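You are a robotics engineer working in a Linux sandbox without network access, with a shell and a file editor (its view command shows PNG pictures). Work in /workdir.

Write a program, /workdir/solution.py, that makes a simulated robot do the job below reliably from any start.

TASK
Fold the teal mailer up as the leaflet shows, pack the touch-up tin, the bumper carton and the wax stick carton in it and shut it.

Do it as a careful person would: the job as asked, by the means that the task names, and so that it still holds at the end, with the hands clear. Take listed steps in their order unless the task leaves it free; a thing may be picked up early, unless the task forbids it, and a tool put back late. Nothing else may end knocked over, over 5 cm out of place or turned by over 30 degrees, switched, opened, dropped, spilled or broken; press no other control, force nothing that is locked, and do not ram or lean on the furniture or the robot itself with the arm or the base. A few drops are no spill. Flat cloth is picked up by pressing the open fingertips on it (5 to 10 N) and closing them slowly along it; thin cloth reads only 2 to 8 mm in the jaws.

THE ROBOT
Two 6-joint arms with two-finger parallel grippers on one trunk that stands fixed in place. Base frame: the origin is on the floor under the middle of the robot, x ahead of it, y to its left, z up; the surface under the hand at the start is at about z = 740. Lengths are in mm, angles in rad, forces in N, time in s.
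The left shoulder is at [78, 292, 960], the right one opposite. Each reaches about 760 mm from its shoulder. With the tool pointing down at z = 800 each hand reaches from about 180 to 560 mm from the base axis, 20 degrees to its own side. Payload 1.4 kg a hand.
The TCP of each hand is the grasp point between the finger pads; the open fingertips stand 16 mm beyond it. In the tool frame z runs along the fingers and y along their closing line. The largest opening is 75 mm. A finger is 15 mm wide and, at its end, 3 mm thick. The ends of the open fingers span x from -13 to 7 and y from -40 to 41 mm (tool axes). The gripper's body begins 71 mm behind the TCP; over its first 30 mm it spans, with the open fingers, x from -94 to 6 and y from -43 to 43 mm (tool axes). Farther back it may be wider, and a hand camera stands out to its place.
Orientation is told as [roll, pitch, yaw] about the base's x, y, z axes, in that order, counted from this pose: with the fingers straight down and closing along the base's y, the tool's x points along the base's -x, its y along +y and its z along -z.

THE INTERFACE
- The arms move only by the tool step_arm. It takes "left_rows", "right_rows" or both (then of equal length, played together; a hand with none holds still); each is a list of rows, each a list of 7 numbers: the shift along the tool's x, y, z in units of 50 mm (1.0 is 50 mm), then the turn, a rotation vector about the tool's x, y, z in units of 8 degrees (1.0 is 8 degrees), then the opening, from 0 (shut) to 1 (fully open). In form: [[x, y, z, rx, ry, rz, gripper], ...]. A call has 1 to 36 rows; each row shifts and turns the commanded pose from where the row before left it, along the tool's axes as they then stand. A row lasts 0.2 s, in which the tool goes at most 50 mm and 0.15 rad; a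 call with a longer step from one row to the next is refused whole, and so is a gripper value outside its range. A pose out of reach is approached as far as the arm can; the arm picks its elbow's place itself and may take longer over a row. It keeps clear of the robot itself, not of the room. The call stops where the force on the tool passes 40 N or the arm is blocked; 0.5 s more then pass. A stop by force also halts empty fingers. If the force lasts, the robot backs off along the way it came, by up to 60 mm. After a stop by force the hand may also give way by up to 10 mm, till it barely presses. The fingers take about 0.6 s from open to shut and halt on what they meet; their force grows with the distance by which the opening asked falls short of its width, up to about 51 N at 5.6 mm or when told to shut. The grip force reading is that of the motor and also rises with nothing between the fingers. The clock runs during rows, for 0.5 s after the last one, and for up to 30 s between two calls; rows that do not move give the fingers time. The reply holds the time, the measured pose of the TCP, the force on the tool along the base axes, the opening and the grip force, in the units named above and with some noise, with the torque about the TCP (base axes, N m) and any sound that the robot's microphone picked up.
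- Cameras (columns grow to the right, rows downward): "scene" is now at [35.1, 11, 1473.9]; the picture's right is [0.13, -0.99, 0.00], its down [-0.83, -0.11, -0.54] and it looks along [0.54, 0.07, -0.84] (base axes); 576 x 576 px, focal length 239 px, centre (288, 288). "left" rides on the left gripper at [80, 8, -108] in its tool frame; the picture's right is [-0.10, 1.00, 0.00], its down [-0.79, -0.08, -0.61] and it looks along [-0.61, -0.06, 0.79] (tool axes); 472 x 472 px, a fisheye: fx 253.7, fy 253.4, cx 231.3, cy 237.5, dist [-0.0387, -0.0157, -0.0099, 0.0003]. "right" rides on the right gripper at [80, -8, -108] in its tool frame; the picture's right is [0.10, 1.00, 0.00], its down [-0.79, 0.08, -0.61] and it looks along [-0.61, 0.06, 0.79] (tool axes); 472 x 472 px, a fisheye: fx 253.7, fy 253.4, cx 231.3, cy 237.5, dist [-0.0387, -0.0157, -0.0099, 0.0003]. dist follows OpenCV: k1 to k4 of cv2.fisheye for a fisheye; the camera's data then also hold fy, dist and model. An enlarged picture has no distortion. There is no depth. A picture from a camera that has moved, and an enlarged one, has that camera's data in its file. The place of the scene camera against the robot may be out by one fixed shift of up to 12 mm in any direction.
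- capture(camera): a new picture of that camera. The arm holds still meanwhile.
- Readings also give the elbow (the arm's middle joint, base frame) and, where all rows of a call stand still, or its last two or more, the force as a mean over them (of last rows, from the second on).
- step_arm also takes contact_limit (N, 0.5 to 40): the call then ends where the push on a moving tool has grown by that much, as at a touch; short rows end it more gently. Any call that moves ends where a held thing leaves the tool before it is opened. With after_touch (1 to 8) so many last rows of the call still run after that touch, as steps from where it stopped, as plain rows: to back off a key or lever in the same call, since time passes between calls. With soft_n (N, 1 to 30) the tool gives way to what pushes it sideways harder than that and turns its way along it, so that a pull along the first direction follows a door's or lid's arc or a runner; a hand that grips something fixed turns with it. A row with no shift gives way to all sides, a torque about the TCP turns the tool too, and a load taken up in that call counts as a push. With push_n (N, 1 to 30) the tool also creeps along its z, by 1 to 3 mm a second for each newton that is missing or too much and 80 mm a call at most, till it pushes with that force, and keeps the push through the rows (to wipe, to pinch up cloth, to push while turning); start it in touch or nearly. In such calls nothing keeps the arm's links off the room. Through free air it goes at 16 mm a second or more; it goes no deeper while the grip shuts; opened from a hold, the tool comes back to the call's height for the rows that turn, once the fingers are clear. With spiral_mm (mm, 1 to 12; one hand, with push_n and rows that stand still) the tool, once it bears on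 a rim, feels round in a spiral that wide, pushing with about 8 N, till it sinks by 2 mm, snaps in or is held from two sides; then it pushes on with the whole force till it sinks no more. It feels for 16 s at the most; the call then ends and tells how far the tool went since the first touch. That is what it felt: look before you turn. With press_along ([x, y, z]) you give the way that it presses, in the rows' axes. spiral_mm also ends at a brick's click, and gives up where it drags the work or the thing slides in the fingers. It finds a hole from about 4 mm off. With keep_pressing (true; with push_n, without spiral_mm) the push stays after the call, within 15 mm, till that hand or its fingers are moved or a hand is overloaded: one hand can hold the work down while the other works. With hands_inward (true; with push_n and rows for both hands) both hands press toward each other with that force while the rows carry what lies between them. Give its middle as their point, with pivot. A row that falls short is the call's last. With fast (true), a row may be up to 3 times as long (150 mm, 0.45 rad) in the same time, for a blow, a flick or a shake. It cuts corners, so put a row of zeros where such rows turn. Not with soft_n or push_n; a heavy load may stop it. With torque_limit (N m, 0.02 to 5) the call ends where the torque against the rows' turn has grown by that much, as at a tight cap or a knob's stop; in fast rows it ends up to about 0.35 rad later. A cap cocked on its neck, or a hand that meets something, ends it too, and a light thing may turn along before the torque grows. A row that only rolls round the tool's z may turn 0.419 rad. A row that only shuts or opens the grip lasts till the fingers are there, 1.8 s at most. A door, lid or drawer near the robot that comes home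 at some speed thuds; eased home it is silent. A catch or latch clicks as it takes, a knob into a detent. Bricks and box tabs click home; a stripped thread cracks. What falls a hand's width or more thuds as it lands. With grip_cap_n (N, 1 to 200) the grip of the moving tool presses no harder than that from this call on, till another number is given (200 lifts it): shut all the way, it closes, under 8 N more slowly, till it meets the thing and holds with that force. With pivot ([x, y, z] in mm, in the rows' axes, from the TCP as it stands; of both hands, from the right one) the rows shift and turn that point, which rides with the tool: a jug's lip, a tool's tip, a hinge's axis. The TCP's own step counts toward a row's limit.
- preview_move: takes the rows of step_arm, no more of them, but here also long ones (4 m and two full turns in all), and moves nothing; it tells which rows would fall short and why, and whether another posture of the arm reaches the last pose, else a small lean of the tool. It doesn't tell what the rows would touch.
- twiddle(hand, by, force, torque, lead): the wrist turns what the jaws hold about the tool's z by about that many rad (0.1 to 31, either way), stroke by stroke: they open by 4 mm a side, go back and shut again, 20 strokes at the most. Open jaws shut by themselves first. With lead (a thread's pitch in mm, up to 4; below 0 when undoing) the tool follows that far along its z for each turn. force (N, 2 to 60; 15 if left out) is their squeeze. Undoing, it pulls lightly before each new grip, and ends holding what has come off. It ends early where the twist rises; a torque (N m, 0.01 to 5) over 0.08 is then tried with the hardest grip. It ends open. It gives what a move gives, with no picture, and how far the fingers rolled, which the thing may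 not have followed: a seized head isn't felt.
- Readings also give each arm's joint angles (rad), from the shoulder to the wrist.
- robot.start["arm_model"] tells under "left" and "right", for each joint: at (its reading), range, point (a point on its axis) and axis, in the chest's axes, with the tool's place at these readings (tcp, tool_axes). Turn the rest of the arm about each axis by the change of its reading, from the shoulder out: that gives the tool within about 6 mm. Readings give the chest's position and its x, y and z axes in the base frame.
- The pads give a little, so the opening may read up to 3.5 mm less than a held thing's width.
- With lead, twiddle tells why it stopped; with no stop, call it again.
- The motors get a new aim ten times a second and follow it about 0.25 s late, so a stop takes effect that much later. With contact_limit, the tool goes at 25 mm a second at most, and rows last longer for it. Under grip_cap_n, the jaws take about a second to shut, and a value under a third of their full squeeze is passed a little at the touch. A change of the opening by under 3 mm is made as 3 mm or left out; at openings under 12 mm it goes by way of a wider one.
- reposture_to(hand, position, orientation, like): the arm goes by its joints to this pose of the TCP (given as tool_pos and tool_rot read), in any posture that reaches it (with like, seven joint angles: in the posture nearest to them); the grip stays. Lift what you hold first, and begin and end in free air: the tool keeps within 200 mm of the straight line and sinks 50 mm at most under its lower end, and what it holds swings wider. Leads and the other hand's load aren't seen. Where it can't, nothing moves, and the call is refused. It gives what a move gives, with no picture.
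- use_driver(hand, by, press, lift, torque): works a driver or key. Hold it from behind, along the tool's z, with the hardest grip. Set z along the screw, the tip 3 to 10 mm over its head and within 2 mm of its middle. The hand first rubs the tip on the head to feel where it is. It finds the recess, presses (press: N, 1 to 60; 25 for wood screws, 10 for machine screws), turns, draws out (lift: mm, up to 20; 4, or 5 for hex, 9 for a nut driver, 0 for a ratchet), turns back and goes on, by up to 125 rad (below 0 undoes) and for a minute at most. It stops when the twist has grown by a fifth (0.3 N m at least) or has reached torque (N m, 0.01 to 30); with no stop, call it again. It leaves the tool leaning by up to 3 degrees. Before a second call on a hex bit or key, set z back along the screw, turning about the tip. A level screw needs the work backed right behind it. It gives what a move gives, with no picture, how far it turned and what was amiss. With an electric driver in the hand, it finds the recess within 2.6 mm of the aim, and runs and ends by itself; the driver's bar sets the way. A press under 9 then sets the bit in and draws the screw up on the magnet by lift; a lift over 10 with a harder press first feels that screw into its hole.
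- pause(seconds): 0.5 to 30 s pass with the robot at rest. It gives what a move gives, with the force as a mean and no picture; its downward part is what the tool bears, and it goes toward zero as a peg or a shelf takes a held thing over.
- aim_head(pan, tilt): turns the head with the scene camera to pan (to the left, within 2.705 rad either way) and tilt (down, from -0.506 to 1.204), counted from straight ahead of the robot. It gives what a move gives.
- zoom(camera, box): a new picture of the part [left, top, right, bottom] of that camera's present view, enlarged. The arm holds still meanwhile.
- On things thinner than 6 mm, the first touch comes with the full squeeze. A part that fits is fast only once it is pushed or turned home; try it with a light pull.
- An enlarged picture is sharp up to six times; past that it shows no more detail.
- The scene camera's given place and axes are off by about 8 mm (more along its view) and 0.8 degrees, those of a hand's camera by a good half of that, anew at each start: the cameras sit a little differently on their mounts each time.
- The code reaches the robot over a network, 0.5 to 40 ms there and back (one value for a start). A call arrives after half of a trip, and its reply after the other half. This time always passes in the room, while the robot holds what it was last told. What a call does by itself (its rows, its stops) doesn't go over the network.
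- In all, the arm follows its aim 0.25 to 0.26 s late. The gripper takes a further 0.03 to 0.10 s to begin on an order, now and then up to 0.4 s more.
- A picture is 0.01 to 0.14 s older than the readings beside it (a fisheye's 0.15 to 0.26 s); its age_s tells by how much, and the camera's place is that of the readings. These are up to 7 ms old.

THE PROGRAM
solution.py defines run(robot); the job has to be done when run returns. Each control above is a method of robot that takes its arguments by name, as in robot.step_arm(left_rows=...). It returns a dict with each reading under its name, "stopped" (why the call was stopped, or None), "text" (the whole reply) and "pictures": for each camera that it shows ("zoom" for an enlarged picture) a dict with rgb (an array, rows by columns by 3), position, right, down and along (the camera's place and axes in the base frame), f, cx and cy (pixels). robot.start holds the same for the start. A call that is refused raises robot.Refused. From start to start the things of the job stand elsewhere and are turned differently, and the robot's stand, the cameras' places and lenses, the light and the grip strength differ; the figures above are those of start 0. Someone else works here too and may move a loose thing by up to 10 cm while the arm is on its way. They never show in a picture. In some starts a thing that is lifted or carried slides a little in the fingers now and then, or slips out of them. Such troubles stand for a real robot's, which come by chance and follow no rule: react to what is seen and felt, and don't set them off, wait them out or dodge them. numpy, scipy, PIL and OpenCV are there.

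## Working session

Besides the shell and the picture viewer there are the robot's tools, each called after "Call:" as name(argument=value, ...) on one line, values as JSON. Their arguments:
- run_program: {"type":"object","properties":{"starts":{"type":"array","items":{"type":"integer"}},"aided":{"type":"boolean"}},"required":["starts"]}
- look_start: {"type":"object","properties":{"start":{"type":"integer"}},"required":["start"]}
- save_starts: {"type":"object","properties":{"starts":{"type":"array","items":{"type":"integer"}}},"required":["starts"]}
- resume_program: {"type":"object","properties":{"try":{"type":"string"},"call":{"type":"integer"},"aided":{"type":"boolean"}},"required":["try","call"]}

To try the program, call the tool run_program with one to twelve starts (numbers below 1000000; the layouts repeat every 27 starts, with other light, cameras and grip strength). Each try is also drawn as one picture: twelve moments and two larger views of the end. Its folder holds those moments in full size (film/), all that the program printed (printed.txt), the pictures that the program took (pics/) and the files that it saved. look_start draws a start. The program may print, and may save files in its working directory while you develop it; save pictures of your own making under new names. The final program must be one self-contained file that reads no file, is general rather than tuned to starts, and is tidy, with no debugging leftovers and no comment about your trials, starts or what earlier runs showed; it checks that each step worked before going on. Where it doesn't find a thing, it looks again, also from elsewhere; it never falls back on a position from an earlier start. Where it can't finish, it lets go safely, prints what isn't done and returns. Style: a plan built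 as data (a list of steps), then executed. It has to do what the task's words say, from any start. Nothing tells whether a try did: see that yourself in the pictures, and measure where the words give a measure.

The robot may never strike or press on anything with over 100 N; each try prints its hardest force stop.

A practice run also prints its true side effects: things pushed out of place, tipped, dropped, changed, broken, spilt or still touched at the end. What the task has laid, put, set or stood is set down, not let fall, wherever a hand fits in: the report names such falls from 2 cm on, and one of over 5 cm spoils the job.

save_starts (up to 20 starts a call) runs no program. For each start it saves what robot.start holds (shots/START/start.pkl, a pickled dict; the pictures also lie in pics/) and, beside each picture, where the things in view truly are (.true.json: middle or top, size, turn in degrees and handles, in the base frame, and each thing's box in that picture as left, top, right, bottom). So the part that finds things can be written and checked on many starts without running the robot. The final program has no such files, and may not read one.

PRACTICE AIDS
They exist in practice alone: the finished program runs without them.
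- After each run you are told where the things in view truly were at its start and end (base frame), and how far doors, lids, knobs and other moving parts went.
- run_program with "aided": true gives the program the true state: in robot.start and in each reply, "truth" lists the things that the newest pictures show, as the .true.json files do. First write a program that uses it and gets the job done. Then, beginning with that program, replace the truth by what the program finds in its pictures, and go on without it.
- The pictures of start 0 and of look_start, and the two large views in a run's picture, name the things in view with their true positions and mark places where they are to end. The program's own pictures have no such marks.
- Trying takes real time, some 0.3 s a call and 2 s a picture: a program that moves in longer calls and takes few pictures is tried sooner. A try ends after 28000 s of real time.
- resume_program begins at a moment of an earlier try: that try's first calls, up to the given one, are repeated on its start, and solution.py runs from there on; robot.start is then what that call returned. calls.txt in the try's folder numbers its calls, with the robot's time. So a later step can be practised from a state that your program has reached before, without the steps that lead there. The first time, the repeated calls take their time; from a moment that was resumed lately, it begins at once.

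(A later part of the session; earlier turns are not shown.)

```bash
cd /workdir && cat src/4_robot.py
```

```text
# ---- The arms ----

TIP = vec(2, 0, 16)  # the end of the shut fingers, in the tool's frame
OPEN = 75
FINGERTIP = vec(5.3, 39, 14.6)  # the corner of an open finger that the hand's camera sees, and its outlines in pixels
FINGERTIP_OUTLINES = {-1: [(-19, 27), (-2.2, 1.3), (0, 0), (2.4, 1.5), (6.7, 17), (7.2, 40)],
                      1: [(0, 40), (-2.9, 8), (-2.3, 1.5), (0, 0), (2.3, 1.3), (22, 28.5)]}


class Chain:
    """The kinematics of an arm, with errors of its joints' readings (`bias`) and of its place (`shift`)."""

    def __init__(self, model, chest):
        self.joints = [i for i, (low, high) in enumerate(model['range']) if high > low]
        self.zero, self.limits, points, axes = (np.array(model[key])[self.joints]
                                                for key in ('at', 'range', 'point', 'axis'))
        self.points, self.axes = points + chest, axes / norm(axes, axis=1)[:, None]
        self.tool = pose(from_axes(model['tool_axes']), np.add(model['tcp'], chest))
        self.comfortable = self.limits[:, 0] + vec(3, 3, 27, 3, 3, 3) * DEG, self.limits[:, 1] - 3 * DEG
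        self.bias, self.shift = np.zeros(6), np.zeros(3)

    def forward(self, q):
        """The tool's pose, its Jacobian and a point on each joint's axis."""
        X, axes, points = pose(p=self.shift), [], []
        for axis, point, angle in zip(self.axes, self.points, q + self.bias - self.zero):
            axes.append(X[:3, :3] @ axis)
            points.append(apply(X, point))
            R = rotation(axis * angle)
            X = X @ pose(R, point - R @ point)
        X, axes, points = X @ self.tool, np.array(axes), np.array(points)
        return X, np.vstack([np.cross(axes, X[:3, 3] - points).T, axes.T]), points

    def inverse(self, goal, q, tip=(0, 0, 0), limited=True):
        """Joint angles for a pose and the error left. Out of reach, the point `tip` keeps its place and the tool leans."""
        low, high = self.comfortable if limited else (q - 9, q + 9)
        q, weights = np.clip(q, low, high), vec(1, 1, 1, 40, 40, 40)
        for _ in range(60):
            X, J, _ = self.forward(q)
            error = np.r_[apply(goal, tip) - apply(X, tip), rotvec_of(goal @ inv(X))]
            J = np.vstack([J[:3] - skew(X[:3, :3] @ tip) @ J[3:], J[3:]]) * weights[:, None]
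            for _ in range(4):
                step = np.linalg.solve(J.T @ J + np.eye(6), J.T @ (weights * error))
                stuck = (q <= low) & (step < 0) | (q >= high) & (step > 0)
                if not stuck.any():
                    break
                J[:, stuck] = 0
            q = np.clip(q + step * min(1, .3 / (np.abs(step).max() + 1e-12)), low, high)
            if np.abs(step).max() < 1e-4:
                break
        return q, norm(np.r_[error[:3], error[3:] / DEG])


def hand_parts(hand, gap):
    """The gripper as convex bodies in the tool's frame."""
    side = -SIDE[hand]
    sections = [cuboid(xs, (gap / 2, gap / 2 + thickness), (z,)) for xs, thickness, z in
                (((-2, 5), 3, 16), ((-32, 6), 10, -28), ((-62, 6), 24, -57), ((-82, 6), 24, -57), ((-82, 6), 24, -71))]
    fingers = [np.vstack(sections[k:k + 2]) * (1, sign, 1) for sign in (1, -1) for k in (0, 1, 3)]
    body = [cuboid((-88, 5), (-43, 43), (-68, -88)), cylinder((-43.5, 0, -88), (-43.5, 0, -190), 29)]
    camera = [cylinder((-20, 0, -132), (85, 8 * side, -118), 6, 4),
              cuboid((-12, 12), (-12, 12), (-24, 0)) @ turn('y', -37.7).T + (80, 8 * side, -108)]
    return fingers + body, camera + [cuboid((-94, -65), (-13, 13), (-85, -112))]


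class Way:
    """A waypoint of the right hand; the left hand takes its mirror image.

    The tool's point `tip` goes to `at`, by `step` in a row at most. There the tool has the orientation `R` and the
    opening `gap` (None: as before) and exerts `force`, and the card's `creases` should have the given angles.
    """

    def __init__(self, at, R, gap=None, force=(0, 0, 0), tip=TIP, creases=None, step=25):
        self.at, self.R, self.gap, self.force, self.tip = vec(*at), R, gap, vec(*force), vec(*tip)
        self.creases, self.step = creases or {}, step

    def moved(self, shift, step=25):
        return Way(self.at + shift, self.R, self.gap, tip=self.tip, step=step)

    def of(self, hand):
        """The pose of the tip, the tip in the tool's frame and the force, for this hand."""
        across, tool = mirror(hand), vec(1, SIDE[hand], 1)
        return pose(across[:, None] * self.R * tool, self.at * across), self.tip * tool, self.force * across


class Arm:
    """One arm. Its soft joints are sent ahead of their goal by what friction, weight and the wanted force take."""

    STIFFNESS = vec(80, 80, 80, 12, 10, 10) * 1000  # N mm per rad

    def __init__(self, hand, start):
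        self.hand, side = hand, -SIDE[hand]
        self.motors, self.chain = (Chain(start['arm_model'][hand], start['chest position']) for _ in range(2))
        self.mount = pose(from_axes([(-.097 * side, .995, 0), (-.787, -.077 * side, -.612), (-.609, -.06 * side, .791)]),
                          (80, 8 * side, -108))
        self.calibrated = False
        self.read(start)
        self.home = self.goal = self.q
        self.sent, self.opening, self.tip = self.now, self.gap, TIP
        self.lead, self.load = np.zeros(6), np.zeros(3)

    @property
    def now(self):
        return self.chain.forward(self.q)[0]

    @property
    def wanted(self):
        return self.chain.forward(self.goal)[0]

    def read(self, reply):
        R = Rotation.from_euler('xyz', reply[f'{self.hand}_tool_rot']).as_matrix() @ DOWNWARD
        rough = np.array(reply[f'{self.hand}_joint angles'])[self.motors.joints]
        self.q = self.motors.inverse(pose(R, reply[f'{self.hand}_tool_pos']), rough, limited=False)[0]
        self.gap = reply[f'{self.hand}_finger_gap']

    def lag(self):
        """How far each joint trails its command when it turns down and when it turns up."""
        X, J, points = self.chain.forward(self.goal)
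        torque = np.zeros(6)
        for centre, mass, n in ((apply(X, (-35, 0, -110)), 1, 6), (points[3], .6, 3), (points[2], .9, 2)):
            torque[:n] += mass * 9.81e-3 * np.sum(np.cross(centre - points, (0, 0, -1)) * J[3:].T, 1)[:n]
        friction = vec(8.2, 6.7, 9.4, 13.6, 14.7, 14.3) + vec(0, 2.6, 2.3, 7.7, 15.8, 0) * np.abs(torque)
        sag = vec(0, .6, .3, 3.5, 11.4, 0) * torque
        return (-friction - sag) / 1000, (friction - sag) / 1000

    def command(self):
        """The pose and the opening to send for the present goal."""
        X, J, _ = self.chain.forward(self.goal)
        torque = J.T @ np.r_[self.load, np.cross(X[:3, :3] @ self.tip, self.load)]
        q = np.clip(self.goal + self.lead + torque / self.STIFFNESS, *(self.chain.limits + (.01, -.01)).T)
        return self.motors.forward(q)[0], self.opening

    def follow(self, X):
        """Takes a pose as the new goal and gives its command."""
        before, self.goal = self.goal, self.chain.inverse(X, self.goal, self.tip)[0]
        (low, high), lead = self.lag(), self.lead + 8 * (self.goal - before)
        self.lead = np.where(self.goal > before, np.minimum(lead, high), np.maximum(lead, low))
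        return self.command()

    def trim(self):
        """Gives a command that makes up for what the joints still miss of their goal."""
        error, (low, high) = self.goal - self.q, self.lag()
        lead = np.select([error > .0012, error < -.0012],
                         [np.maximum(self.lead + error, high), np.minimum(self.lead + error, low)], self.lead)
        self.lead = np.clip(lead, 2 * low, 2 * high)
        return self.command()

    def halt(self):
        """Takes the place where the arm has stopped as its goal."""
        self.goal, self.load = self.q, np.zeros(3)
        self.lead = self.motors.inverse(self.sent, self.q, limited=False)[0] - self.q

    def parts(self, q=None, gap=None):
        """The arm as convex bodies: those that its own camera sees, and the others, with the upper arm last."""
        X, J, points = self.chain.forward(self.q if q is None else q)
        seen, unseen = ([apply(X, part) for part in parts] for parts in hand_parts(self.hand, self.gap if gap is None else gap))
        wrist, pitch_axis, yaw_axis = apply(X, (-43.5, 0, -185)), J[3:, 3], J[3:, 4]
        out = yaw_axis * np.sign((wrist - points[3]) @ yaw_axis)
        return seen, unseen + [cylinder(wrist + 32 * out, wrist + 92 * out, 36) + 6 * X[:3, 2],
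                               cylinder(wrist - 45 * out, wrist + 45 * out, 25),
                               cylinder(points[3] - 33 * pitch_axis, points[3] + 33 * pitch_axis, 33),
                               cylinder(points[2], points[3], 30), cylinder(points[1], points[2], 35)]

    def parts_at(self, way, frame):
        """The corners of the forearm and hand at a waypoint; None if that is out of reach or too near the stand."""
        X, tip, _ = way.of(self.hand)
        q, error = self.chain.inverse(frame @ X @ pose(p=-tip), self.home, tip)
        corners = np.vstack(sum(self.parts(q, OPEN), [])[:-1])
        return corners if error < 1 and not ((corners[:, 0] < 197) & (corners[:, 2] < 920)).any() else None

    def calibrate(self, picture):
        """Corrects the camera's place on the hand by where it shows the open fingertips."""
        view, side = View(picture, self.mount), -SIDE[self.hand]
        shade = np.log(cv2.GaussianBlur(view.rgb[..., 1].astype(np.float32), (0, 0), .6) + 10)
        tips, pixels, clearness = np.array([FINGERTIP * (1, sign, 1) for sign in (-1, 1)]), [], []
        for sign, pixel in zip((-1, 1), view.pixels(tips)):
            points, normals = [], []
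            for a, b in itertools.pairwise(np.array(FINGERTIP_OUTLINES[sign * side]) * (side, 1)):
                count = int(min(norm(b - a) / 2 + 3, 10))
                points += [a + (b - a) * (i + .5) / count for i in range(count)]
                normals += [(b - a)[::-1] * (side, -side) / norm(b - a)] * count
            for span, step in ((20, 1), (1, .1)):
                trials = pixel + np.array(list(itertools.product(np.arange(-span, span + .01, step), repeat=2)))
                edge = trials[:, None] + points
                score = np.clip(view.sample(shade, edge + normals) - view.sample(shade, edge - normals), -.2, .9).mean(1)
                pixel = trials[score.argmax()]
            pixels.append(pixel)
            clearness.append(score.max())
        fit = least_squares(lambda shift: (view.pixels(tips - shift) - pixels).ravel(), np.zeros(3))
        if min(clearness) > .25 and np.abs(fit.fun).max() < 1.5:
            self.mount, self.calibrated = pose(p=fit.x) @ self.mount, True


# ---- The robot and what it knows ----

class Bot:
    """Moves and looks. A Kalman filter holds the errors of the mailer's place (3) and of each arm (6 joints, 3 shifts)."""

    def __init__(self, robot):
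        self.robot = robot
        self.arms = {hand: Arm(hand, robot.start) for hand in HANDS}
        for hand, arm in self.arms.items():
            arm.calibrate(robot.start['pictures'][hand])
        self.head_error = np.eye(4)
        self.errors = np.zeros(21)
        self.covariance = np.diag(np.r_[1, 1, .01, np.tile(np.r_[vec(.7, 1, 1, 3, 3, 4) * DEG, 6, 4, 3], 2)] ** 2)
        self.mailer, self.angles = None, dict.fromkeys(CREASES, 0.)
        self.site = None  # where the mailer is to lie
        self.near_limit = self.far_limit = None  # the table is known to be free between these distances
        self.items, self.packed, self.latched = {}, set(), set()
        self.hold = self.carried = None
        self.clicks = 0

    def where(self, hand):
        """The hand's tip in the mailer's frame, in the right hand's terms."""
        arm = self.arms[hand]
        return apply(inv(self.mailer) @ arm.now, arm.tip) * mirror(hand)

    def miss(self, hand, frame=None):
        """How far the hand's tip is from its goal, in the right hand's terms."""
        arm, frame = self.arms[hand], self.mailer if frame is None else frame
        return (apply(arm.now, arm.tip) - apply(arm.wanted, arm.tip)) @ frame[:3, :3] * mirror(hand)

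    def angle(self, hand, crease):
        return self.angles[crease if crease in PANELS else f'{hand} {crease}']

    def shape(self, hand, panel, **creases):
        """The pose of a panel in the right hand's terms, with some creases at other angles than now."""
        name, = sided(hand, {panel: None})
        flip = pose(np.diag(mirror(hand)))
        return flip @ fold({**self.angles, **sided(hand, creases)})[name] @ flip

    def take(self, reply):
        self.clicks += str(reply.get('heard')).count('click')
        for arm in self.arms.values():
            arm.read(reply)

    def wait(self, seconds):
        self.take(self.robot.pause(seconds=seconds))

    def go(self, hand, *ways, **how):
        """Moves one hand, or 'both' alike, through waypoints."""
        self.move({h: ways for h in HANDS if hand in (h, 'both')}, **how)

    def move(self, paths, frame=None, settle=1, trim=0, **options):
        """Moves the hands through their waypoints in step, rests for `settle` rows and trims up to `trim` times."""
        frame, commands = self.mailer if frame is None else frame, {hand: [] for hand in paths}
        for ways in zip(*paths.values()):
            legs, rows = [], 1
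            for hand, way in zip(paths, ways):
                arm = self.arms[hand]
                X, arm.tip, force = way.of(hand)
                start, end = arm.wanted @ pose(p=arm.tip), frame @ X
                rows = max(rows, math.ceil(norm(end[:3, 3] - start[:3, 3]) / way.step - .01),
                           math.ceil(norm(rotvec_of(inv(start) @ end)) / DEG / 6 - .01))
                legs.append((arm, start, end, arm.opening if way.gap is None else way.gap, frame[:3, :3] @ force))
                self.angles.update(sided(hand, way.creases))
            for arm, start, end, gap, force in legs:
                for t, opening, load in zip(sweep(0, 1, rows), sweep(arm.opening, gap, rows), sweep(arm.load, force, rows)):
                    arm.opening, arm.load = opening, load
                    commands[arm.hand].append(arm.follow(blend(start, end, t) @ pose(p=-arm.tip)))
        self.send({hand: rows + rows[-1:] * settle for hand, rows in commands.items()}, **options)
        for _ in range(trim):
            if astray := [hand for hand in paths if norm(self.miss(hand, frame)) > 1]:
                self.send({hand: [self.arms[hand].trim()] * 2 for hand in astray})

    def send(self, commands, **options):
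        """Plays equally long lists of commanded poses and openings, as rows that the robot accepts."""
        done, count = 0, len(next(iter(commands.values())))
        while done < count:
            rows, sent, numbers = {h: [] for h in commands}, {h: [self.arms[h].sent] for h in commands}, []
            while done < count and len(numbers) < 36:
                moves = {hand: inv(sent[hand][-1]) @ commands[hand][done][0] for hand in commands}
                parts = math.ceil(max(max(norm(X[:3, 3]) / 49, norm(rotvec_of(X)) / .148, .1) for X in moves.values()))
                for hand, X in moves.items():
                    shift, twist = X[:3, 3] / parts, rotvec_of(X) / parts
                    sent[hand].append(sent[hand][-1] @ pose(rotation(twist), shift))
                    rows[hand].append(np.r_[shift / 50, twist / (8 * DEG), np.clip(commands[hand][done][1] / OPEN, 0, 1)].tolist())
                numbers.append(done)
                done += parts == 1
            reply = self.robot.step_arm(**{f'{hand}_rows': x for hand, x in rows.items()}, **options)
            self.take(reply)
            stop, fell_short = reply['stopped'] or '', self.note_sent(reply, sent)
            if 'left the tool' in stop:  # card that springs from the fingers ends a call too
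                done = min(numbers[int(re.search(r'row (\d+)', stop)[1]) - 1] + 1, count - 1)
            elif stop or fell_short:
                for hand in commands:
                    self.arms[hand].halt()
                raise Trouble('a hand was held up')

    def note_sent(self, reply, sent):
        """Keeps track of the pose that each arm was last told; true if a row fell short."""
        reports = {hand: re.search(r'row (\d+):.*?short by ([\d.]+) mm and ([\d.]+) rad',
                                   reply.get(f'{hand} hand out of reach, approached as far as the arm can', ''))
                   for hand in sent}
        last = min(int(report[1]) if report else len(sent[hand]) - 1 for hand, report in reports.items())
        for hand, report in reports.items():
            arm, (before, after) = self.arms[hand], sent[hand][last - 1:last + 1]
            if report and int(report[1]) == last:
                shift, twist = norm(after[:3, 3] - before[:3, 3]), norm(rotvec_of(inv(before) @ after)) + 1e-9
                missing = float(report[2]) / shift if shift > 100 * twist else float(report[3]) / twist
                after = blend(before, after, max(1 - missing, 0))
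            arm.sent = arm.motors.forward(arm.q)[0] if reply['stopped'] else after
        return any(reports.values())

    def view(self, hand):
        """A new picture from a hand's camera."""
        arm, picture = self.arms[hand], self.robot.capture(camera=hand)['pictures'][hand]
        if not arm.calibrated and arm.gap > OPEN - 1:
            arm.calibrate(picture)
        return View(picture, arm.now @ arm.mount, sum(self.arms[OTHER[hand]].parts(), []), arm.parts()[0])

    def head_view(self, centre, half_width):
        """A new enlarged picture from the head, of so many pixels to either side of a point."""
        whole = self.robot.capture(camera='scene')['pictures']['scene']
        u, v = View(whole, self.head_error @ camera_pose(whole)).pixels(centre)
        box = np.clip([u - half_width, v - half_width, u + half_width, v + half_width], 0, len(whole['rgb']))
        picture = self.robot.zoom(camera='scene', box=box.tolist())['pictures']['zoom']
        parts = [part for arm in self.arms.values() for part in sum(arm.parts(), [])]
        return View(picture, self.head_error @ camera_pose(picture), parts)

    def align_head(self, view):
        """Corrects the head camera's pose by where it shows the mailer."""
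        fit = refine(view, inv(view.pose) @ self.mailer, np.diag(np.repeat([12, DEG], 3) ** 2), self.angles, self.slack())
        if agreement(fit) > .45:
            corrected = self.mailer @ inv(fit.pose)
            self.head_error, view.pose = corrected @ inv(view.pose) @ self.head_error, corrected

    def slack(self):
        return {name: .5 if abs(angle) < 1 else 3 for name, angle in self.angles.items()}

    def doubt(self, distance, angle):
        self.covariance[:3, :3] += np.diag(vec(distance, distance, angle * DEG) ** 2)

    def place(self, mailer):
        """Takes a rough pose for the mailer and forgets the last one."""
        self.mailer, self.covariance[:3], self.covariance[:, :3] = mailer, 0, 0
        self.doubt(15, 2)

    def look(self, hand, loose=(), moved=1.5):
        """Looks at the mailer with a hand's camera, and searches round it if it is not as expected."""
        if not self.observe(hand, self.view(hand), loose, moved, enough=.6):
            view, expected = self.view(hand), self.mailer
            found = search(view, self.angles, expected, 130, 30)
            if not self.observe(hand, view, loose, 2 * moved, start=found) or not close(self.mailer, expected, 25, 8):
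                raise Trouble('the mailer is not as expected')

    def observe(self, hand, view, loose=(), moved=1.5, start=None, enough=.45):
        """Corrects the mailer's place, its creases and the arm's errors by a picture; false if they do not fit it.

        `loose` tells by how many degrees some creases may be off, and `moved` how far the mailer may have slid.
        """
        arm, slack = self.arms[hand], {**self.slack(), **sided(hand, dict(loose))}
        own = slice(3, 12) if hand == 'left' else slice(12, 21)
        self.doubt(moved, moved / 3)
        tool, J, _ = arm.chain.forward(arm.q)
        back = view.pose[:3, :3].T

        def twist_about(point):
            return np.block([[back, -back @ skew(view.pose[:3, 3] - point)], [0 * back, back]])

        H = np.zeros((6, 21))
        H[:, :3] = twist_about(self.mailer[:3, 3])[:, [0, 1, 5]]
        H[:, own] = -twist_about(tool[:3, 3]) @ np.c_[J, np.eye(6, 3)]
        backlash = twist_about(apply(tool, TIP)) * np.repeat([1.3, .4 * DEG], 3)
        spread = H @ self.covariance @ H.T + backlash @ backlash.T
        fit = best_fit(view, self.mailer, spread, self.angles, slack, start)
        if agreement(fit) < enough:
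            return False
        gain = self.covariance @ H.T @ inv(spread)
        change = gain @ fit.twist
        self.covariance -= gain @ (spread - fit.covariance) @ gain.T
        self.errors += change
        self.mailer = flat(*(self.mailer[:2, 3] + change[:2]), yaw_of(self.mailer) + change[2] / DEG)
        for each, part in zip(self.arms.values(), change[3:].reshape(2, 9)):
            each.chain.bias, each.chain.shift = each.chain.bias + part[:6], each.chain.shift + part[6:]
        # Whatever the filter leaves unexplained is taken up by the shift, so that the tip is right where it is now.
        arm.chain.shift = self.errors[own][6:].copy()
        arm.chain.shift += apply(self.mailer @ inv(arm.mount @ fit.pose), arm.tip) - apply(arm.now, arm.tip)
        self.angles.update({name: fit.angles[name] for name in CREASES
                            if slack[name] > 1 and fit.spread[name] < .7 * slack[name]})
        return True
```

```bash
cd /workdir && cat src/5_folding.py
```

```text
# ---- Holding the mailer ----

READY = Way((230, -30, 190), aim(300, 30, 180))
ASIDE = Way((430, 210, 210), aim(270, 10, 60))  # over the desk, out of the head camera's way


class Anchor:
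    """A hand that presses the mailer onto the table. Spreading its fingers props the walls up from inside."""

    def __init__(self, hand, at, R, gap, force=22, approach=90, spread=None):
        self.hand, self.at, self.R, self.gap = hand, at, R, gap
        self.force, self.approach, self.spread = force, approach, spread

    def over(self, height, back=0, **more):
        return Way(vec(*self.at, height) - back * self.R[:, 2], self.R, **more)

    def pressing(self, share=1, against=(0, 0, 0)):
        return self.over(2, force=(.4 * against[0], -.4 * against[1], -self.force * share))

    def take(self, bot):
        bot.go(self.hand, self.over(0, self.approach, gap=self.gap), settle=2)
        bot.look(self.hand)
        bot.go(self.hand, self.over(0, 25), settle=2)
        bot.observe(self.hand, bot.view(self.hand), moved=1)
        bot.go(self.hand, self.over(3, 6, step=8), settle=0)
        if self.spread:
            bot.go(self.hand, self.over(8, gap=self.spread, step=2), settle=2, trim=1)
            bot.angles.update({wall: min(bot.angles[wall], 85) for wall in ('front', 'back')})
        bot.go(self.hand, self.over(2, step=3), *[self.pressing(t * t) for t in sweep(.2, 1, 8)])

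    def release(self, bot):
        bot.go(self.hand, *[self.pressing(t * t) for t in np.linspace(.8, .2, 5)], self.over(6),
               self.over(10, gap=self.gap, step=2), self.over(0, self.approach))


def tuck_way(bot, gap, back=0, down=0, step=25, **creases):
    """The fingers round the tuck flap."""
    X = fold({**bot.angles, **creases})['tuck']
    y, z = X[:3, 2], -X[:3, :3] @ (*cos_sin(50), 0)
    return Way(apply(X, (50, 247, 0)) - back * z, np.c_[np.cross(y, z), y, z], gap, (0, 0, -down),
               creases=creases, step=step)


class LidHold:
    """A hand that takes the upright tuck flap between its fingers and bears down on it."""

    def __init__(self, hand):
        self.hand = hand

    def take(self, bot):
        bot.go(self.hand, Way((150, -70, 170), aim(325, 28, 150), 50), settle=2)
        bot.look(self.hand, {'lid': 3, 'tuck': 3}, moved=3)
        bot.go(self.hand, tuck_way(bot, 50, 120), tuck_way(bot, 50), tuck_way(bot, 14), trim=1)
        bot.go(self.hand, tuck_way(bot, 0), settle=4)
        if bot.arms[self.hand].gap < .5:
            raise Trouble('the tuck flap is not between the fingers')
        bot.go(self.hand, tuck_way(bot, 0, down=3), tuck_way(bot, 0, down=6))

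    def release(self, bot):
        bot.go(self.hand, tuck_way(bot, 0), tuck_way(bot, 20), tuck_way(bot, 40), tuck_way(bot, 40, 110))


def braced(bot, hand, *ways, **how):
    """Moves a hand while the one that holds the mailer down pushes back against it."""
    bot.move({hand: ways, bot.hold.hand: [bot.hold.pressing(against=way.force) for way in ways]}, **how)


def firmly(bot, hand, ways, extra=(0, 0, 0)):
    """Goes through waypoints one by one, leaning harder on whatever holds the hand back; gives that extra force."""
    for way in ways:
        way.force = way.force + extra
        braced(bot, hand, way, settle=0)
        extra = np.clip(extra - .15 * bot.miss(hand), -5, 5)
    return extra


# ---- Raising the walls ----

EDGES = {'wing': (152.5, 186, 0), 'inner': (247.5, -5, 0)}


def edge_height(bot, hand, panel):
    return apply(bot.shape(hand, panel), EDGES[panel])[2] - HALF_CARD


def lift_edge(bot, hand, panel, goal, top, tilt=0):
    """Bends a flat wing or inner wall up to the angle `top`, until its edge rests `goal` over the table.

    The inner face of an open finger bears on the edge and keeps pushing along the panel while it swings up.
    """
    edge, loose = vec(*EDGES[panel]), {panel: 12}
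    radius = edge[0] - (92.4 if panel == 'wing' else 177.2)
    bending = 1.05 * np.ptp(CORNERS[f'right {panel}'][:, 1]) / radius  # the force at which the crease gives
    moved = 2

    def way(angle, beyond=0, above=0, push=0, bend=0, down=0, deep=0, **more):
        c, s = cos_sin(angle)
        along, across = vec(c, 0, s), vec(-s, 0, c)
        at = edge + (-radius, 0, above - 1 + min(angle / 5, 2)) + (radius + beyond) * along
        R = aim(270, 8 + deep, 180) @ turn('y', -np.interp(angle, (10, 40), (0, tilt)))
        gap = np.interp(angle, (20, 60), (OPEN, 55))
        return Way(at, R, gap, bend * across - push * along - (0, 0, down), (3, -gap / 2, 16 - deep), **more)

    bot.go(hand, way(0, 9, 90))
    for _ in range(6):
        bot.go(hand, way(0, 12, 19 + edge_height(bot, hand, panel)), settle=2)
        bot.look(hand, loose if panel == 'wing' else {**loose, 'outer': 3, 'top': 3}, moved)
        height, moved = edge_height(bot, hand, panel), 2
        if height > goal:
            bot.go(hand, way(0, 20, 100))
            return
        now = max(math.asin(height / radius) / DEG, 0)
        down, deep = (4, 0) if now < 3 else (0, min(height, 9))
        push = 8 if deep < 5 else 5
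        bot.go(hand, way(now, 7, 8, deep=deep, step=7), way(now, 7, down=down / 2, deep=deep, step=3),
               way(now, 7, down=down, deep=deep), trim=0 if down else 2)
        braced(bot, hand, *[way(now, 7 - 7 * t, 0, (push + .75 * down) * t, 0, down, deep) for t in sweep(0, 1, 8)])
        braced(bot, hand, way(now, 0, 0, push + down / 2, 0, down / 2, deep), way(now, 0, 0, push, 0, down / 4, deep),
               settle=0)
        for low, high in itertools.pairwise(np.linspace(now, top, math.ceil((top - now) / 24) + 1)):
            braced(bot, hand, *[way(a, 0, 0, push, bending * min((a - now) / 15, 1), 0, deep, step=4, creases={panel: a})
                                for a in sweep(low, high, 4)], settle=0)
            if bot.miss(hand)[::2] @ cos_sin(high) < -18:  # the finger has slipped over the edge
                moved = 5
                break
        else:
            bot.wait(2)
        braced(bot, hand, way(high, 0, 0, 4, bending, deep=deep), way(high, deep=deep),
               way(high, 10 + deep, deep=deep, step=8),
               way(high / 2, 14 + deep, deep=deep, creases={panel: max(now, (high - 12) / 2)}))
    raise Trouble('the edge would not come up')


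def wing_way(back, out=24, below=0, gap=0, force=0, base=0, wing=33, **more):
    """The fingers round the lid's raised wing; `base` is how far the base stands up from the front crease."""
    give, crease = min(back / 3, 5), vec(0, -56.4, HALF_CARD)
    X = pose(turn('x', base), crease) @ pose(p=-crease)
    X = X @ fold({'back': back - give, 'lid': give, 'right wing': wing})['right wing']
    y, z = X[:3, 2], -X[:3, :3] @ (*cos_sin(np.interp(back + base, (0, 30, 100), (-15, 5, 45))), 0)
    return Way(apply(X, (92.4 + out, 186, -HALF_CARD - below)), np.c_[np.cross(y, z), y, z], gap, y * force,
               (3, -max(gap, 3) / 2, 16), **more)


def take_wing(bot, hand):
    """Slips a finger under the raised wing and pinches it lightly."""
    back = bot.angles['back']
    bot.go(hand, wing_way(back, 110, 0, 40, wing=45), wing_way(back, 85, 14, 40), settle=2)
    bot.look(hand, {'wing': 8, 'back': 6} if back > 5 else {'wing': 8})
    back = bot.angles['back'] + bot.angles['lid']
    room, droop = min(back / 3, 10), 60 * math.sin(max(33 - bot.angle(hand, 'wing'), 0) * DEG)
    bot.go(hand, wing_way(back, 66, 7 + room + droop, 40, step=8), wing_way(back, 40, 6 + room, 40, step=6),
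           *[wing_way(back, 24, 3 + room * t, gap, step=4) for t, gap in ((1, 40), (.6, 26), (.1, 12))])
    bot.go(hand, wing_way(back), settle=6, grip_cap_n=12)
    if bot.arms[hand].gap < 1:
        raise Trouble('the wing is not between the fingers')


def leave_wing(bot, hand, back, base=0):
    bot.go(hand, wing_way(back, 24, 6, 20, base=base), wing_way(back, 24, 12, 36, base=base), settle=2, grip_cap_n=200)
    bot.go(hand, wing_way(back, 100, 14, 40, base=base, creases={'wing': 32}), settle=2)


def raise_back(bot, hand, top=104):
    """Swings the lid and the back wall up by a wing of the lid."""
    take_wing(bot, hand)
    bot.go(hand, *[wing_way(a, force=2, step=10, creases={'back': a, 'wing': 33})
                   for a in sweep(bot.angles['back'], top, 15)])
    bot.wait(3)
    bot.go(hand, *[wing_way(a, creases={'back': a}) for a in sweep(top, .47 * top, 5)])
    leave_wing(bot, hand, .47 * top)
    bot.look(hand, {'back': 10, 'lid': 6, 'wing': 8})


def raise_front(bot, hand, top=60):
    """Swings the rest of the blank up round the front wall, which is held flat; laid down again, that stands up."""
    take_wing(bot, hand)
    back, rest = bot.angles['back'], .4 * top
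    for low, high in ((0, 25), (25, top)):
        bot.go(hand, *[wing_way(back - min(a / 3, 6), force=1.5, base=a, step=10) for a in sweep(low, high, 6)])
    bot.wait(4)
    bot.go(hand, *[wing_way(back + 4, base=a) for a in sweep(top, rest, 3)])
    leave_wing(bot, hand, back + 4, rest)
    bot.hold.release(bot)
    bot.hold, bot.angles['front'] = None, rest
    bot.look(OTHER[hand], {'front': 10, 'back': 6}, moved=6)


def back_way(angle, clear=0, u=78, **more):
    """A shut finger behind the lid, when the back wall has this angle."""
    radius, (c, s), off = np.interp(angle, (0, 40, 120, 150), (128, 120, 120, 105)), cos_sin(angle), clear + 5
    yaw = np.interp(angle, (0, 15, 50, 90, 150), (-22, -18, -5, 5, 0))
    return Way((u, 56.5 + radius * c + off * s, max(5, radius * s - off * c)), turn('z', yaw) @ aim(270, 56, 180), 0, **more)


def press_wall(bot, hand, wall, u, R):
    """Presses a wall that lies folded over the base down hard, so that its crease sets at a right angle."""
    sign = 1 if wall == 'back' else -1

    def way(angle, force):
        c, s = cos_sin(angle)
        return Way((u, sign * (56.4 + 57 * c + 4.5 * s), 57 * s - 4.5 * c), R, 0, (0, -sign * min(.6 * force, 4), -force))

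    def reached():
        _, v, z = bot.where(hand)
        return math.atan2(z - HALF_CARD - 3, sign * v - 56.4) / DEG

    bot.go(hand, *map(way, np.linspace(141, 150, 12), np.linspace(3, 23, 12)), settle=10)
    for force in (25.5, 26.5, 28, 30):
        bot.go(hand, way(152, force), settle=12)
        if reached() > 165:
            break
    bot.wait(3)
    bot.angles.update({f'{h} {wall} ear': np.interp(reached(), (145, 154, 166), (0, -15, -41)) for h in HANDS})
    bot.go(hand, *[way(152, force * t) for t in (.8, .6, .4, .2)], way(145, 0))


def crease_back(bot, hand):
    """A shut finger bends the back wall over by the lid, then slides down onto the wall and presses it."""
    def way(angle, radius, u, R, force=0):
        c, s = cos_sin(angle)
        return Way((u, 56.5 + radius * c + 5 * s, radius * s - 5 * c), R, 0, (0, -s * force, c * force),
                   creases={'back': angle}, step=12)

    over = ((114, 115, 78, aim(295, 45, 195)), (131, 100, 62, aim(305, 30, 215)),
            (139, 80, 48, aim(310, 18, 208)), (142, 60, 40, aim(310, 14, 205)))
    bot.go(hand, back_way(bot.angles['back'], 15, 200), back_way(bot.angles['back'], 15, 170), settle=2)
    bot.look(hand, {'back': 8})
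    now = bot.angles['back']
    bot.go(hand, back_way(now, 15))
    bot.go(hand, *[back_way(a, creases={'back': a}) for a in sweep(now, 100, 5)])
    for angle, radius, u, R in over:
        bot.go(hand, way(angle, radius, u, R, 2 * (radius > 90)), settle=0)
    press_wall(bot, hand, 'back', u, R)
    bot.go(hand, *[way(angle - 5, *rest) for angle, *rest in over[::-1]], back_way(100, creases={'back': 96}),
           back_way(84), back_way(84, 0, 180), settle=2)
    bot.look(hand, {'back': 10, 'lid': 6, 'left back ear': 12, 'right back ear': 12})


def push_wing(bot, hand, out, goal):
    """Pushes on a wing of the lid from in front, `out` from its crease, until the creases have the angles `goal`."""
    def way(share, clear=0, aside=0, **more):
        creases = {name: now[name] + (angle - now[name]) * share for name, angle in goal.items()}
        at = apply(bot.shape(hand, 'wing', **creases), (92.4 + out, 186, HALF_CARD + 4 + clear))
        return Way(at + (aside, 0, 0), aim(350, 48, 112), 0, creases=creases, **more)

    now = {name: bot.angle(hand, name) for name in goal}
    bot.go(hand, way(0, 25, 70), way(0, 22), settle=2)
    bot.look(hand, {'back': 4, 'lid': 3, 'wing': 6})
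    now = {name: bot.angle(hand, name) for name in goal}
    bot.go(hand, way(0, 4), *[way(t, step=8) for t in sweep(0, 1, 4)], settle=5)
    bot.go(hand, way(.5, step=10), way(0, 15), settle=2)
    bot.angles.update(sided(hand, way(.7).creases))
    bot.look(hand, {'back': 8, 'lid': 5, 'wing': 12})


def crease_front(bot, hand, u=-20):
    """A shut finger takes the raised front wall by its edge, bends it over and presses it down."""
    def way(angle, clear=0, force=0, **more):
        (c, s), (cos, sin), off = cos_sin(angle), cos_sin(max(angle, 90)), clear + 4.5
        R = aim(350, np.interp(angle, (60, 140), (7, 22)), np.interp(angle, (60, 140), (90, 125)))
        at = u, -56.4 - 69 * c + 12 * cos - off * sin, max(69 * s - 12 * sin - off * cos, 4)
        return Way(at, R, 0, (0, force * s, force * c), **more)

    first = way(bot.angles['front'], 8)
    bot.go(hand, first.moved((0, 0, 90)), first.moved((0, 0, 30)), settle=2)
    bot.look(hand, {'front': 8})
    now = bot.angles['front']
    bot.go(hand, way(now, 8, step=8), way(now))
    for low, high in ((now, 90), (90, 140)):
        if low < high:
            braced(bot, hand, *[way(a, force=3, step=10, creases={'front': a}) for a in sweep(low, high, 7)])
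    press_wall(bot, hand, 'front', u, way(140).R)
    braced(bot, hand, *[way(a, creases={'front': max(a, 96)}) for a in sweep(145, 82, 5)])
    bot.go(hand, way(82, 5).moved((0, 0, 60)), settle=2)
    bot.look(hand, {'front': 8, 'left front ear': 12, 'right front ear': 12})


def straighten(bot, hand, wall, top):
    """Pushes the front or the back wall upright from outside."""
    def way(angle, clear=0, away=0, force=0, **more):
        if wall == 'back':
            return back_way(angle, clear, 78 + .9 * away, force=(0, -force, 0), **more)
        R, at = aim(270, 56, 180), apply(fold({wall: angle})[wall], (90, -105, -HALF_CARD - clear - 10))
        return Way(at - away * R[:, 2], R, 0, (0, force, 0), **more)

    near = 100 if wall == 'back' else 60
    bot.go(hand, way(bot.angles[wall], 14, 150), way(bot.angles[wall], 14, near), settle=2)
    bot.look(hand, {wall: 6})
    now = bot.angles[wall]
    bot.go(hand, way(now, 14), way(now))
    firmly(bot, hand, [way(a, force=1.5, creases={wall: a}) for a in (*sweep(now, top, 3), top)])
    bot.wait(2)
    bot.go(hand, way(top), way(80, 10, step=6), way(80, 10, near), settle=2)
    bot.look(hand, {wall: 6})
    bot.go(hand, way(80, 10, 150))


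# ---- Ears, wings and side walls ----

Flap = namedtuple('Flap', 'crease v radii aims clear top force pushes_from loose')
LOW_AIMS = ((275, 58, 178), (270, 58, 172), (270, 58, 165), (275, 58, 170))
HIGH_AIMS = ((280, 58, 180), (272, 58, 148), (270, 56, 110), (270, 54, 100))
FLAPS = {'front ear': Flap(100, -78.4, (44, 33, 42), LOW_AIMS, 12, 155, 1.2, 100, {'front': 4}),
         'back ear': Flap(100, 85.4, (44, 33, 42), HIGH_AIMS, 12, 155, 1.2, 100, {'back': 4}),
         'wing': Flap(92.4, 186, (46, 38, 46), HIGH_AIMS, 14, 160, 2, 15, {'lid': 3})}


def fold_flap(bot, hand, name):
    """A shut finger sweeps an ear or a wing round its crease, far enough that it springs back to a right angle."""
    flap = FLAPS[name]

    def way(angle, clear=0, back=0, force=0, **more):
        X = bot.shape(hand, name, **{name: angle})
        R = aim(*[np.interp(angle, (0, 45, 90, 150), values) for values in zip(*flap.aims)])
        off = HALF_CARD + 4 + clear + np.interp(angle, (-45, 0), (8, 0))
        at = apply(X, (flap.crease + np.interp(angle, (0, 90, 140), flap.radii), flap.v, -off))
        return Way(at - back * R[:, 2], R, 0, X[:3, 2] * force, **more)

    now = bot.angle(hand, name)
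    bot.go(hand, way(now, flap.clear, 130), way(now, flap.clear, 55), settle=2)
    bot.look(hand, {name: 6, **flap.loose})
    now, rest = bot.angle(hand, name), .575 * flap.top
    bot.go(hand, way(now, 12, step=12))
    stops = [now] + [a for a in (min(now + 50, 50), 95) if a > now + 5] + [flap.top]
    for low, high in itertools.pairwise(stops):
        bot.go(hand, *[way(a, force=flap.force * (a > flap.pushes_from), step=8, creases={name: a})
                       for a in sweep(low, high, 5)])
    bot.wait(3)
    bot.go(hand, *[way(a, step=10, creases={name: max(a, rest)}) for a in sweep(flap.top, rest - 10, 5)],
           way(rest - 10, 6, 40), way(rest - 10, 6, 70), settle=2)
    bot.look(hand, {name: 10, **flap.loose})


def turn_side(bot, hand, v):
    """Raises a side wall; one finger then holds it up while the other turns the inner wall over the ears."""
    def creases(outer, bend):
        top = np.interp(bend, (40, 55, 125, 140), (8, 15, 80, 88))
        return {'outer': outer, 'top': top, 'inner': bend - top}

    def point(outer, bend, along, off=0):
        return apply(bot.shape(hand, 'inner', **creases(outer, bend)), (179.2 + along, v, -HALF_CARD - off))

    def way(at, lean=57, gap=0, inward=0, down=0, **more):
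        return Way(at, turn('y', lean) @ aim(270, 30, 90), gap, (-inward, 0, -down), (2, gap / 2, 16), **more)

    def rising(outer, along, gap, bend=40):
        inward, up = 2.5 * cos_sin(65 - outer)
        return way(point(outer, bend, along, 1), 57, gap, inward, -up, step=8, creases=creases(outer, bend))

    def turning(bend, along):
        at = point(90, bend, along)
        span = at - (104.8, v, min(np.interp(bend, (55, 125), (60, 54)), at[2]))  # from the finger on the outer wall
        inward, down = (np.interp(bend, (55, 90, 125, 150, 180), x) for x in ((4, 2.5, 2, 1, 0), (3, 5.5, 5, 4, 2)))
        return way(at, math.atan2(span[2], -span[0]) / DEG, norm(span) + np.interp(bend, (95, 115), (3, 0)),
                   inward, down, step=8, creases=creases(90, bend))

    u, _, z = apply(bot.shape(hand, 'inner'), EDGES['inner'])
    bot.go(hand, way((290, v, 90)), way((275, v, 30), step=15), settle=2)
    bot.go(hand, way((max(u, 230) + 14, v, 7), step=5), way((max(u - z, 200), v, 6), step=6),
           way(point(0, 50, 30, 1), step=5), way(point(0, 50, 13, 1), step=5))
    extra = firmly(bot, hand, [rising(*x) for x in ((8, 13, 0), (20, 13, 0), (35, 13, 0), (50, 13, 0), (63, 13, 6),
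                                                    (74, 14, 16), (83, 15, 26, 48))])
    firmly(bot, hand, [turning(*x) for x in ((55, 16), (70, 16), (81, 16), (92, 17), (103, 17), (114, 18), (125, 19),
                                             (135, 22), (139, 33), (140, 45), (141, 48), (153, 48), (163, 48))], extra)


def roll_side(bot, hand, v=-8):
    """Rolls a side wall over the ears, pinches its two layers and wipes down them until both tabs have clicked."""
    def way(z, gap, down=0, u=100, **more):
        return Way((u, v, z), aim(270, 30, 90), gap, (0, 0, -down), **more)

    if bot.angle(hand, 'outer') > 70 and bot.angle(hand, 'top') + bot.angle(hand, 'inner') > 140:
        bot.go(hand, way(110, 50).moved((0, -40, 0)), way(75, 50, u=92), way(28, 50, u=92, step=8))
    else:
        bot.clicks = 0
        turn_side(bot, hand, v)
    for grip in (8, 11, 14):
        bot.go(hand, way(28, 20, u=98, step=3), way(30, 0), settle=5, grip_cap_n=200)
        bot.go(hand, way(30, 14), settle=3)
        bot.go(hand, way(30, 0), settle=8, grip_cap_n=grip)
        for z, down in ((26, 5), (22, 10), (19, 14), (18, 17)):
            bot.go(hand, way(z, 0, down, step=2), settle=4)
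            if bot.clicks > 1:
                break
        bot.go(hand, *[way(20, 0, down * t) for t in (.75, .5, .25, 0)], settle=2)
        bot.go(hand, way(20, 24), settle=4)
        bot.go(hand, way(24, 24, u=99), grip_cap_n=200)
        if bot.clicks > 1:
            bot.latched.add(hand)
            bot.angles.update(sided(hand, {'top': 81, 'inner': 99, 'front ear': 90, 'back ear': 90, 'front': 90, 'back': 88}))
            break
    bot.go(hand, way(100, 24, u=99).moved((0, -40, 0)), settle=2)


# ---- Shutting the lid ----

def bend_tuck(bot, hand):
    """The hand that holds the tuck flap turns it round its crease."""
    for lid, tuck in ((3, 25), (4, 55), (4, 75)):
        bot.go(hand, tuck_way(bot, 0, down=6, step=8, lid=lid, tuck=tuck))


def shut_lid(bot, hand):
    """Takes the bent tuck flap over from the other hand, steers it in behind the front wall and presses the lid home.

    The fingers straddle the corner between lid and flap, so that their opening sets the angle of the two.
    """
    def straddling(lid, tuck, along, tilt, clear=0, force=0, step=6):
        X, R = fold({**bot.angles, 'lid': lid, 'tuck': tuck}), turn('x', tilt) @ aim(0, 28, 180)
        on_tuck, sign = apply(X['tuck'], (0, 235 + along, -HALF_CARD - clear)), np.sign(R[1, 1])
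        on_lid, normal = apply(X['lid'], (0, 235, -HALF_CARD - clear)), X['lid'][:3, 2]
        gap = min((on_lid - on_tuck) @ normal / (sign * R[:, 1] @ normal), OPEN)
        return Way(on_tuck, R, gap, R[:, 2] * force, (2, -sign * gap / 2, 16), {'lid': lid, 'tuck': tuck}, step)

    def pressing(lid, tilt, gap, force, clear=0):
        X, R = bot.shape(hand, 'lid', lid=lid), turn('x', tilt) @ aim(0, 28, 180)
        return Way(apply(X, (0, 200, -HALF_CARD - clear)), R, gap, X[:3, 2] * force,
                   (2, np.sign(R[1, 1]) * gap / 2, 16), {'lid': lid}, 5)

    other = OTHER[hand]
    bot.go(hand, Way((170, 0, 240), aim(330, 28, 180), 45),
           straddling(bot.angles['lid'], bot.angles['tuck'], 44, 0, 45, step=25), settle=2)
    bot.look(hand, {'lid': 4, 'tuck': 4})
    lid, tuck = bot.angles['lid'], bot.angles['tuck']
    bot.go(hand, straddling(lid, tuck, 44, 0, 6), straddling(lid, tuck + 2, 44, 0, 0, 3), settle=2)
    bot.go(other, tuck_way(bot, 0), tuck_way(bot, 16), settle=3)
    out = tuck_way(bot, 16, 42, step=10)
    bot.go(other, out, out.moved((75, 0, 10), 15), out.moved((130, 0, 30)), READY)
    bot.hold = None
    for lid, *rest in ((12, 84, 44, 0), (18, 94, 43, 0), (24, 102, 42, 0), (32, 108, 40, 2), (45, 112, 38, 10),
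                       (57, 112, 35, 20), (63, 110, 32, 26), (68, 108, 31, 30)):
        bot.go(hand, straddling(lid, *rest, force=3 if lid < 50 else 5.5), settle=2)
    bot.go(hand, pressing(66, 25, 50, 5), pressing(68, 15, 70, 5), settle=2)
    for lid, force in ((76, 6), (84, 6), (90, 6), (92, 7)):
        bot.go(hand, pressing(lid, 5, 70, force), settle=3)
    bot.wait(3)
    bot.go(hand, *[pressing(90, 5, 70, *x) for x in ((4, 0), (0, 0), (0, 10), (0, 60))], settle=3)
    bot.angles['tuck'] = 88
    bot.go(hand, READY)
    bot.wait(8)
    bot.go(hand, Way((170, -60, 110), aim(340, 45, 170)), settle=2)
    bot.look(hand, {'lid': 12, 'tuck': 4}, moved=5)
```

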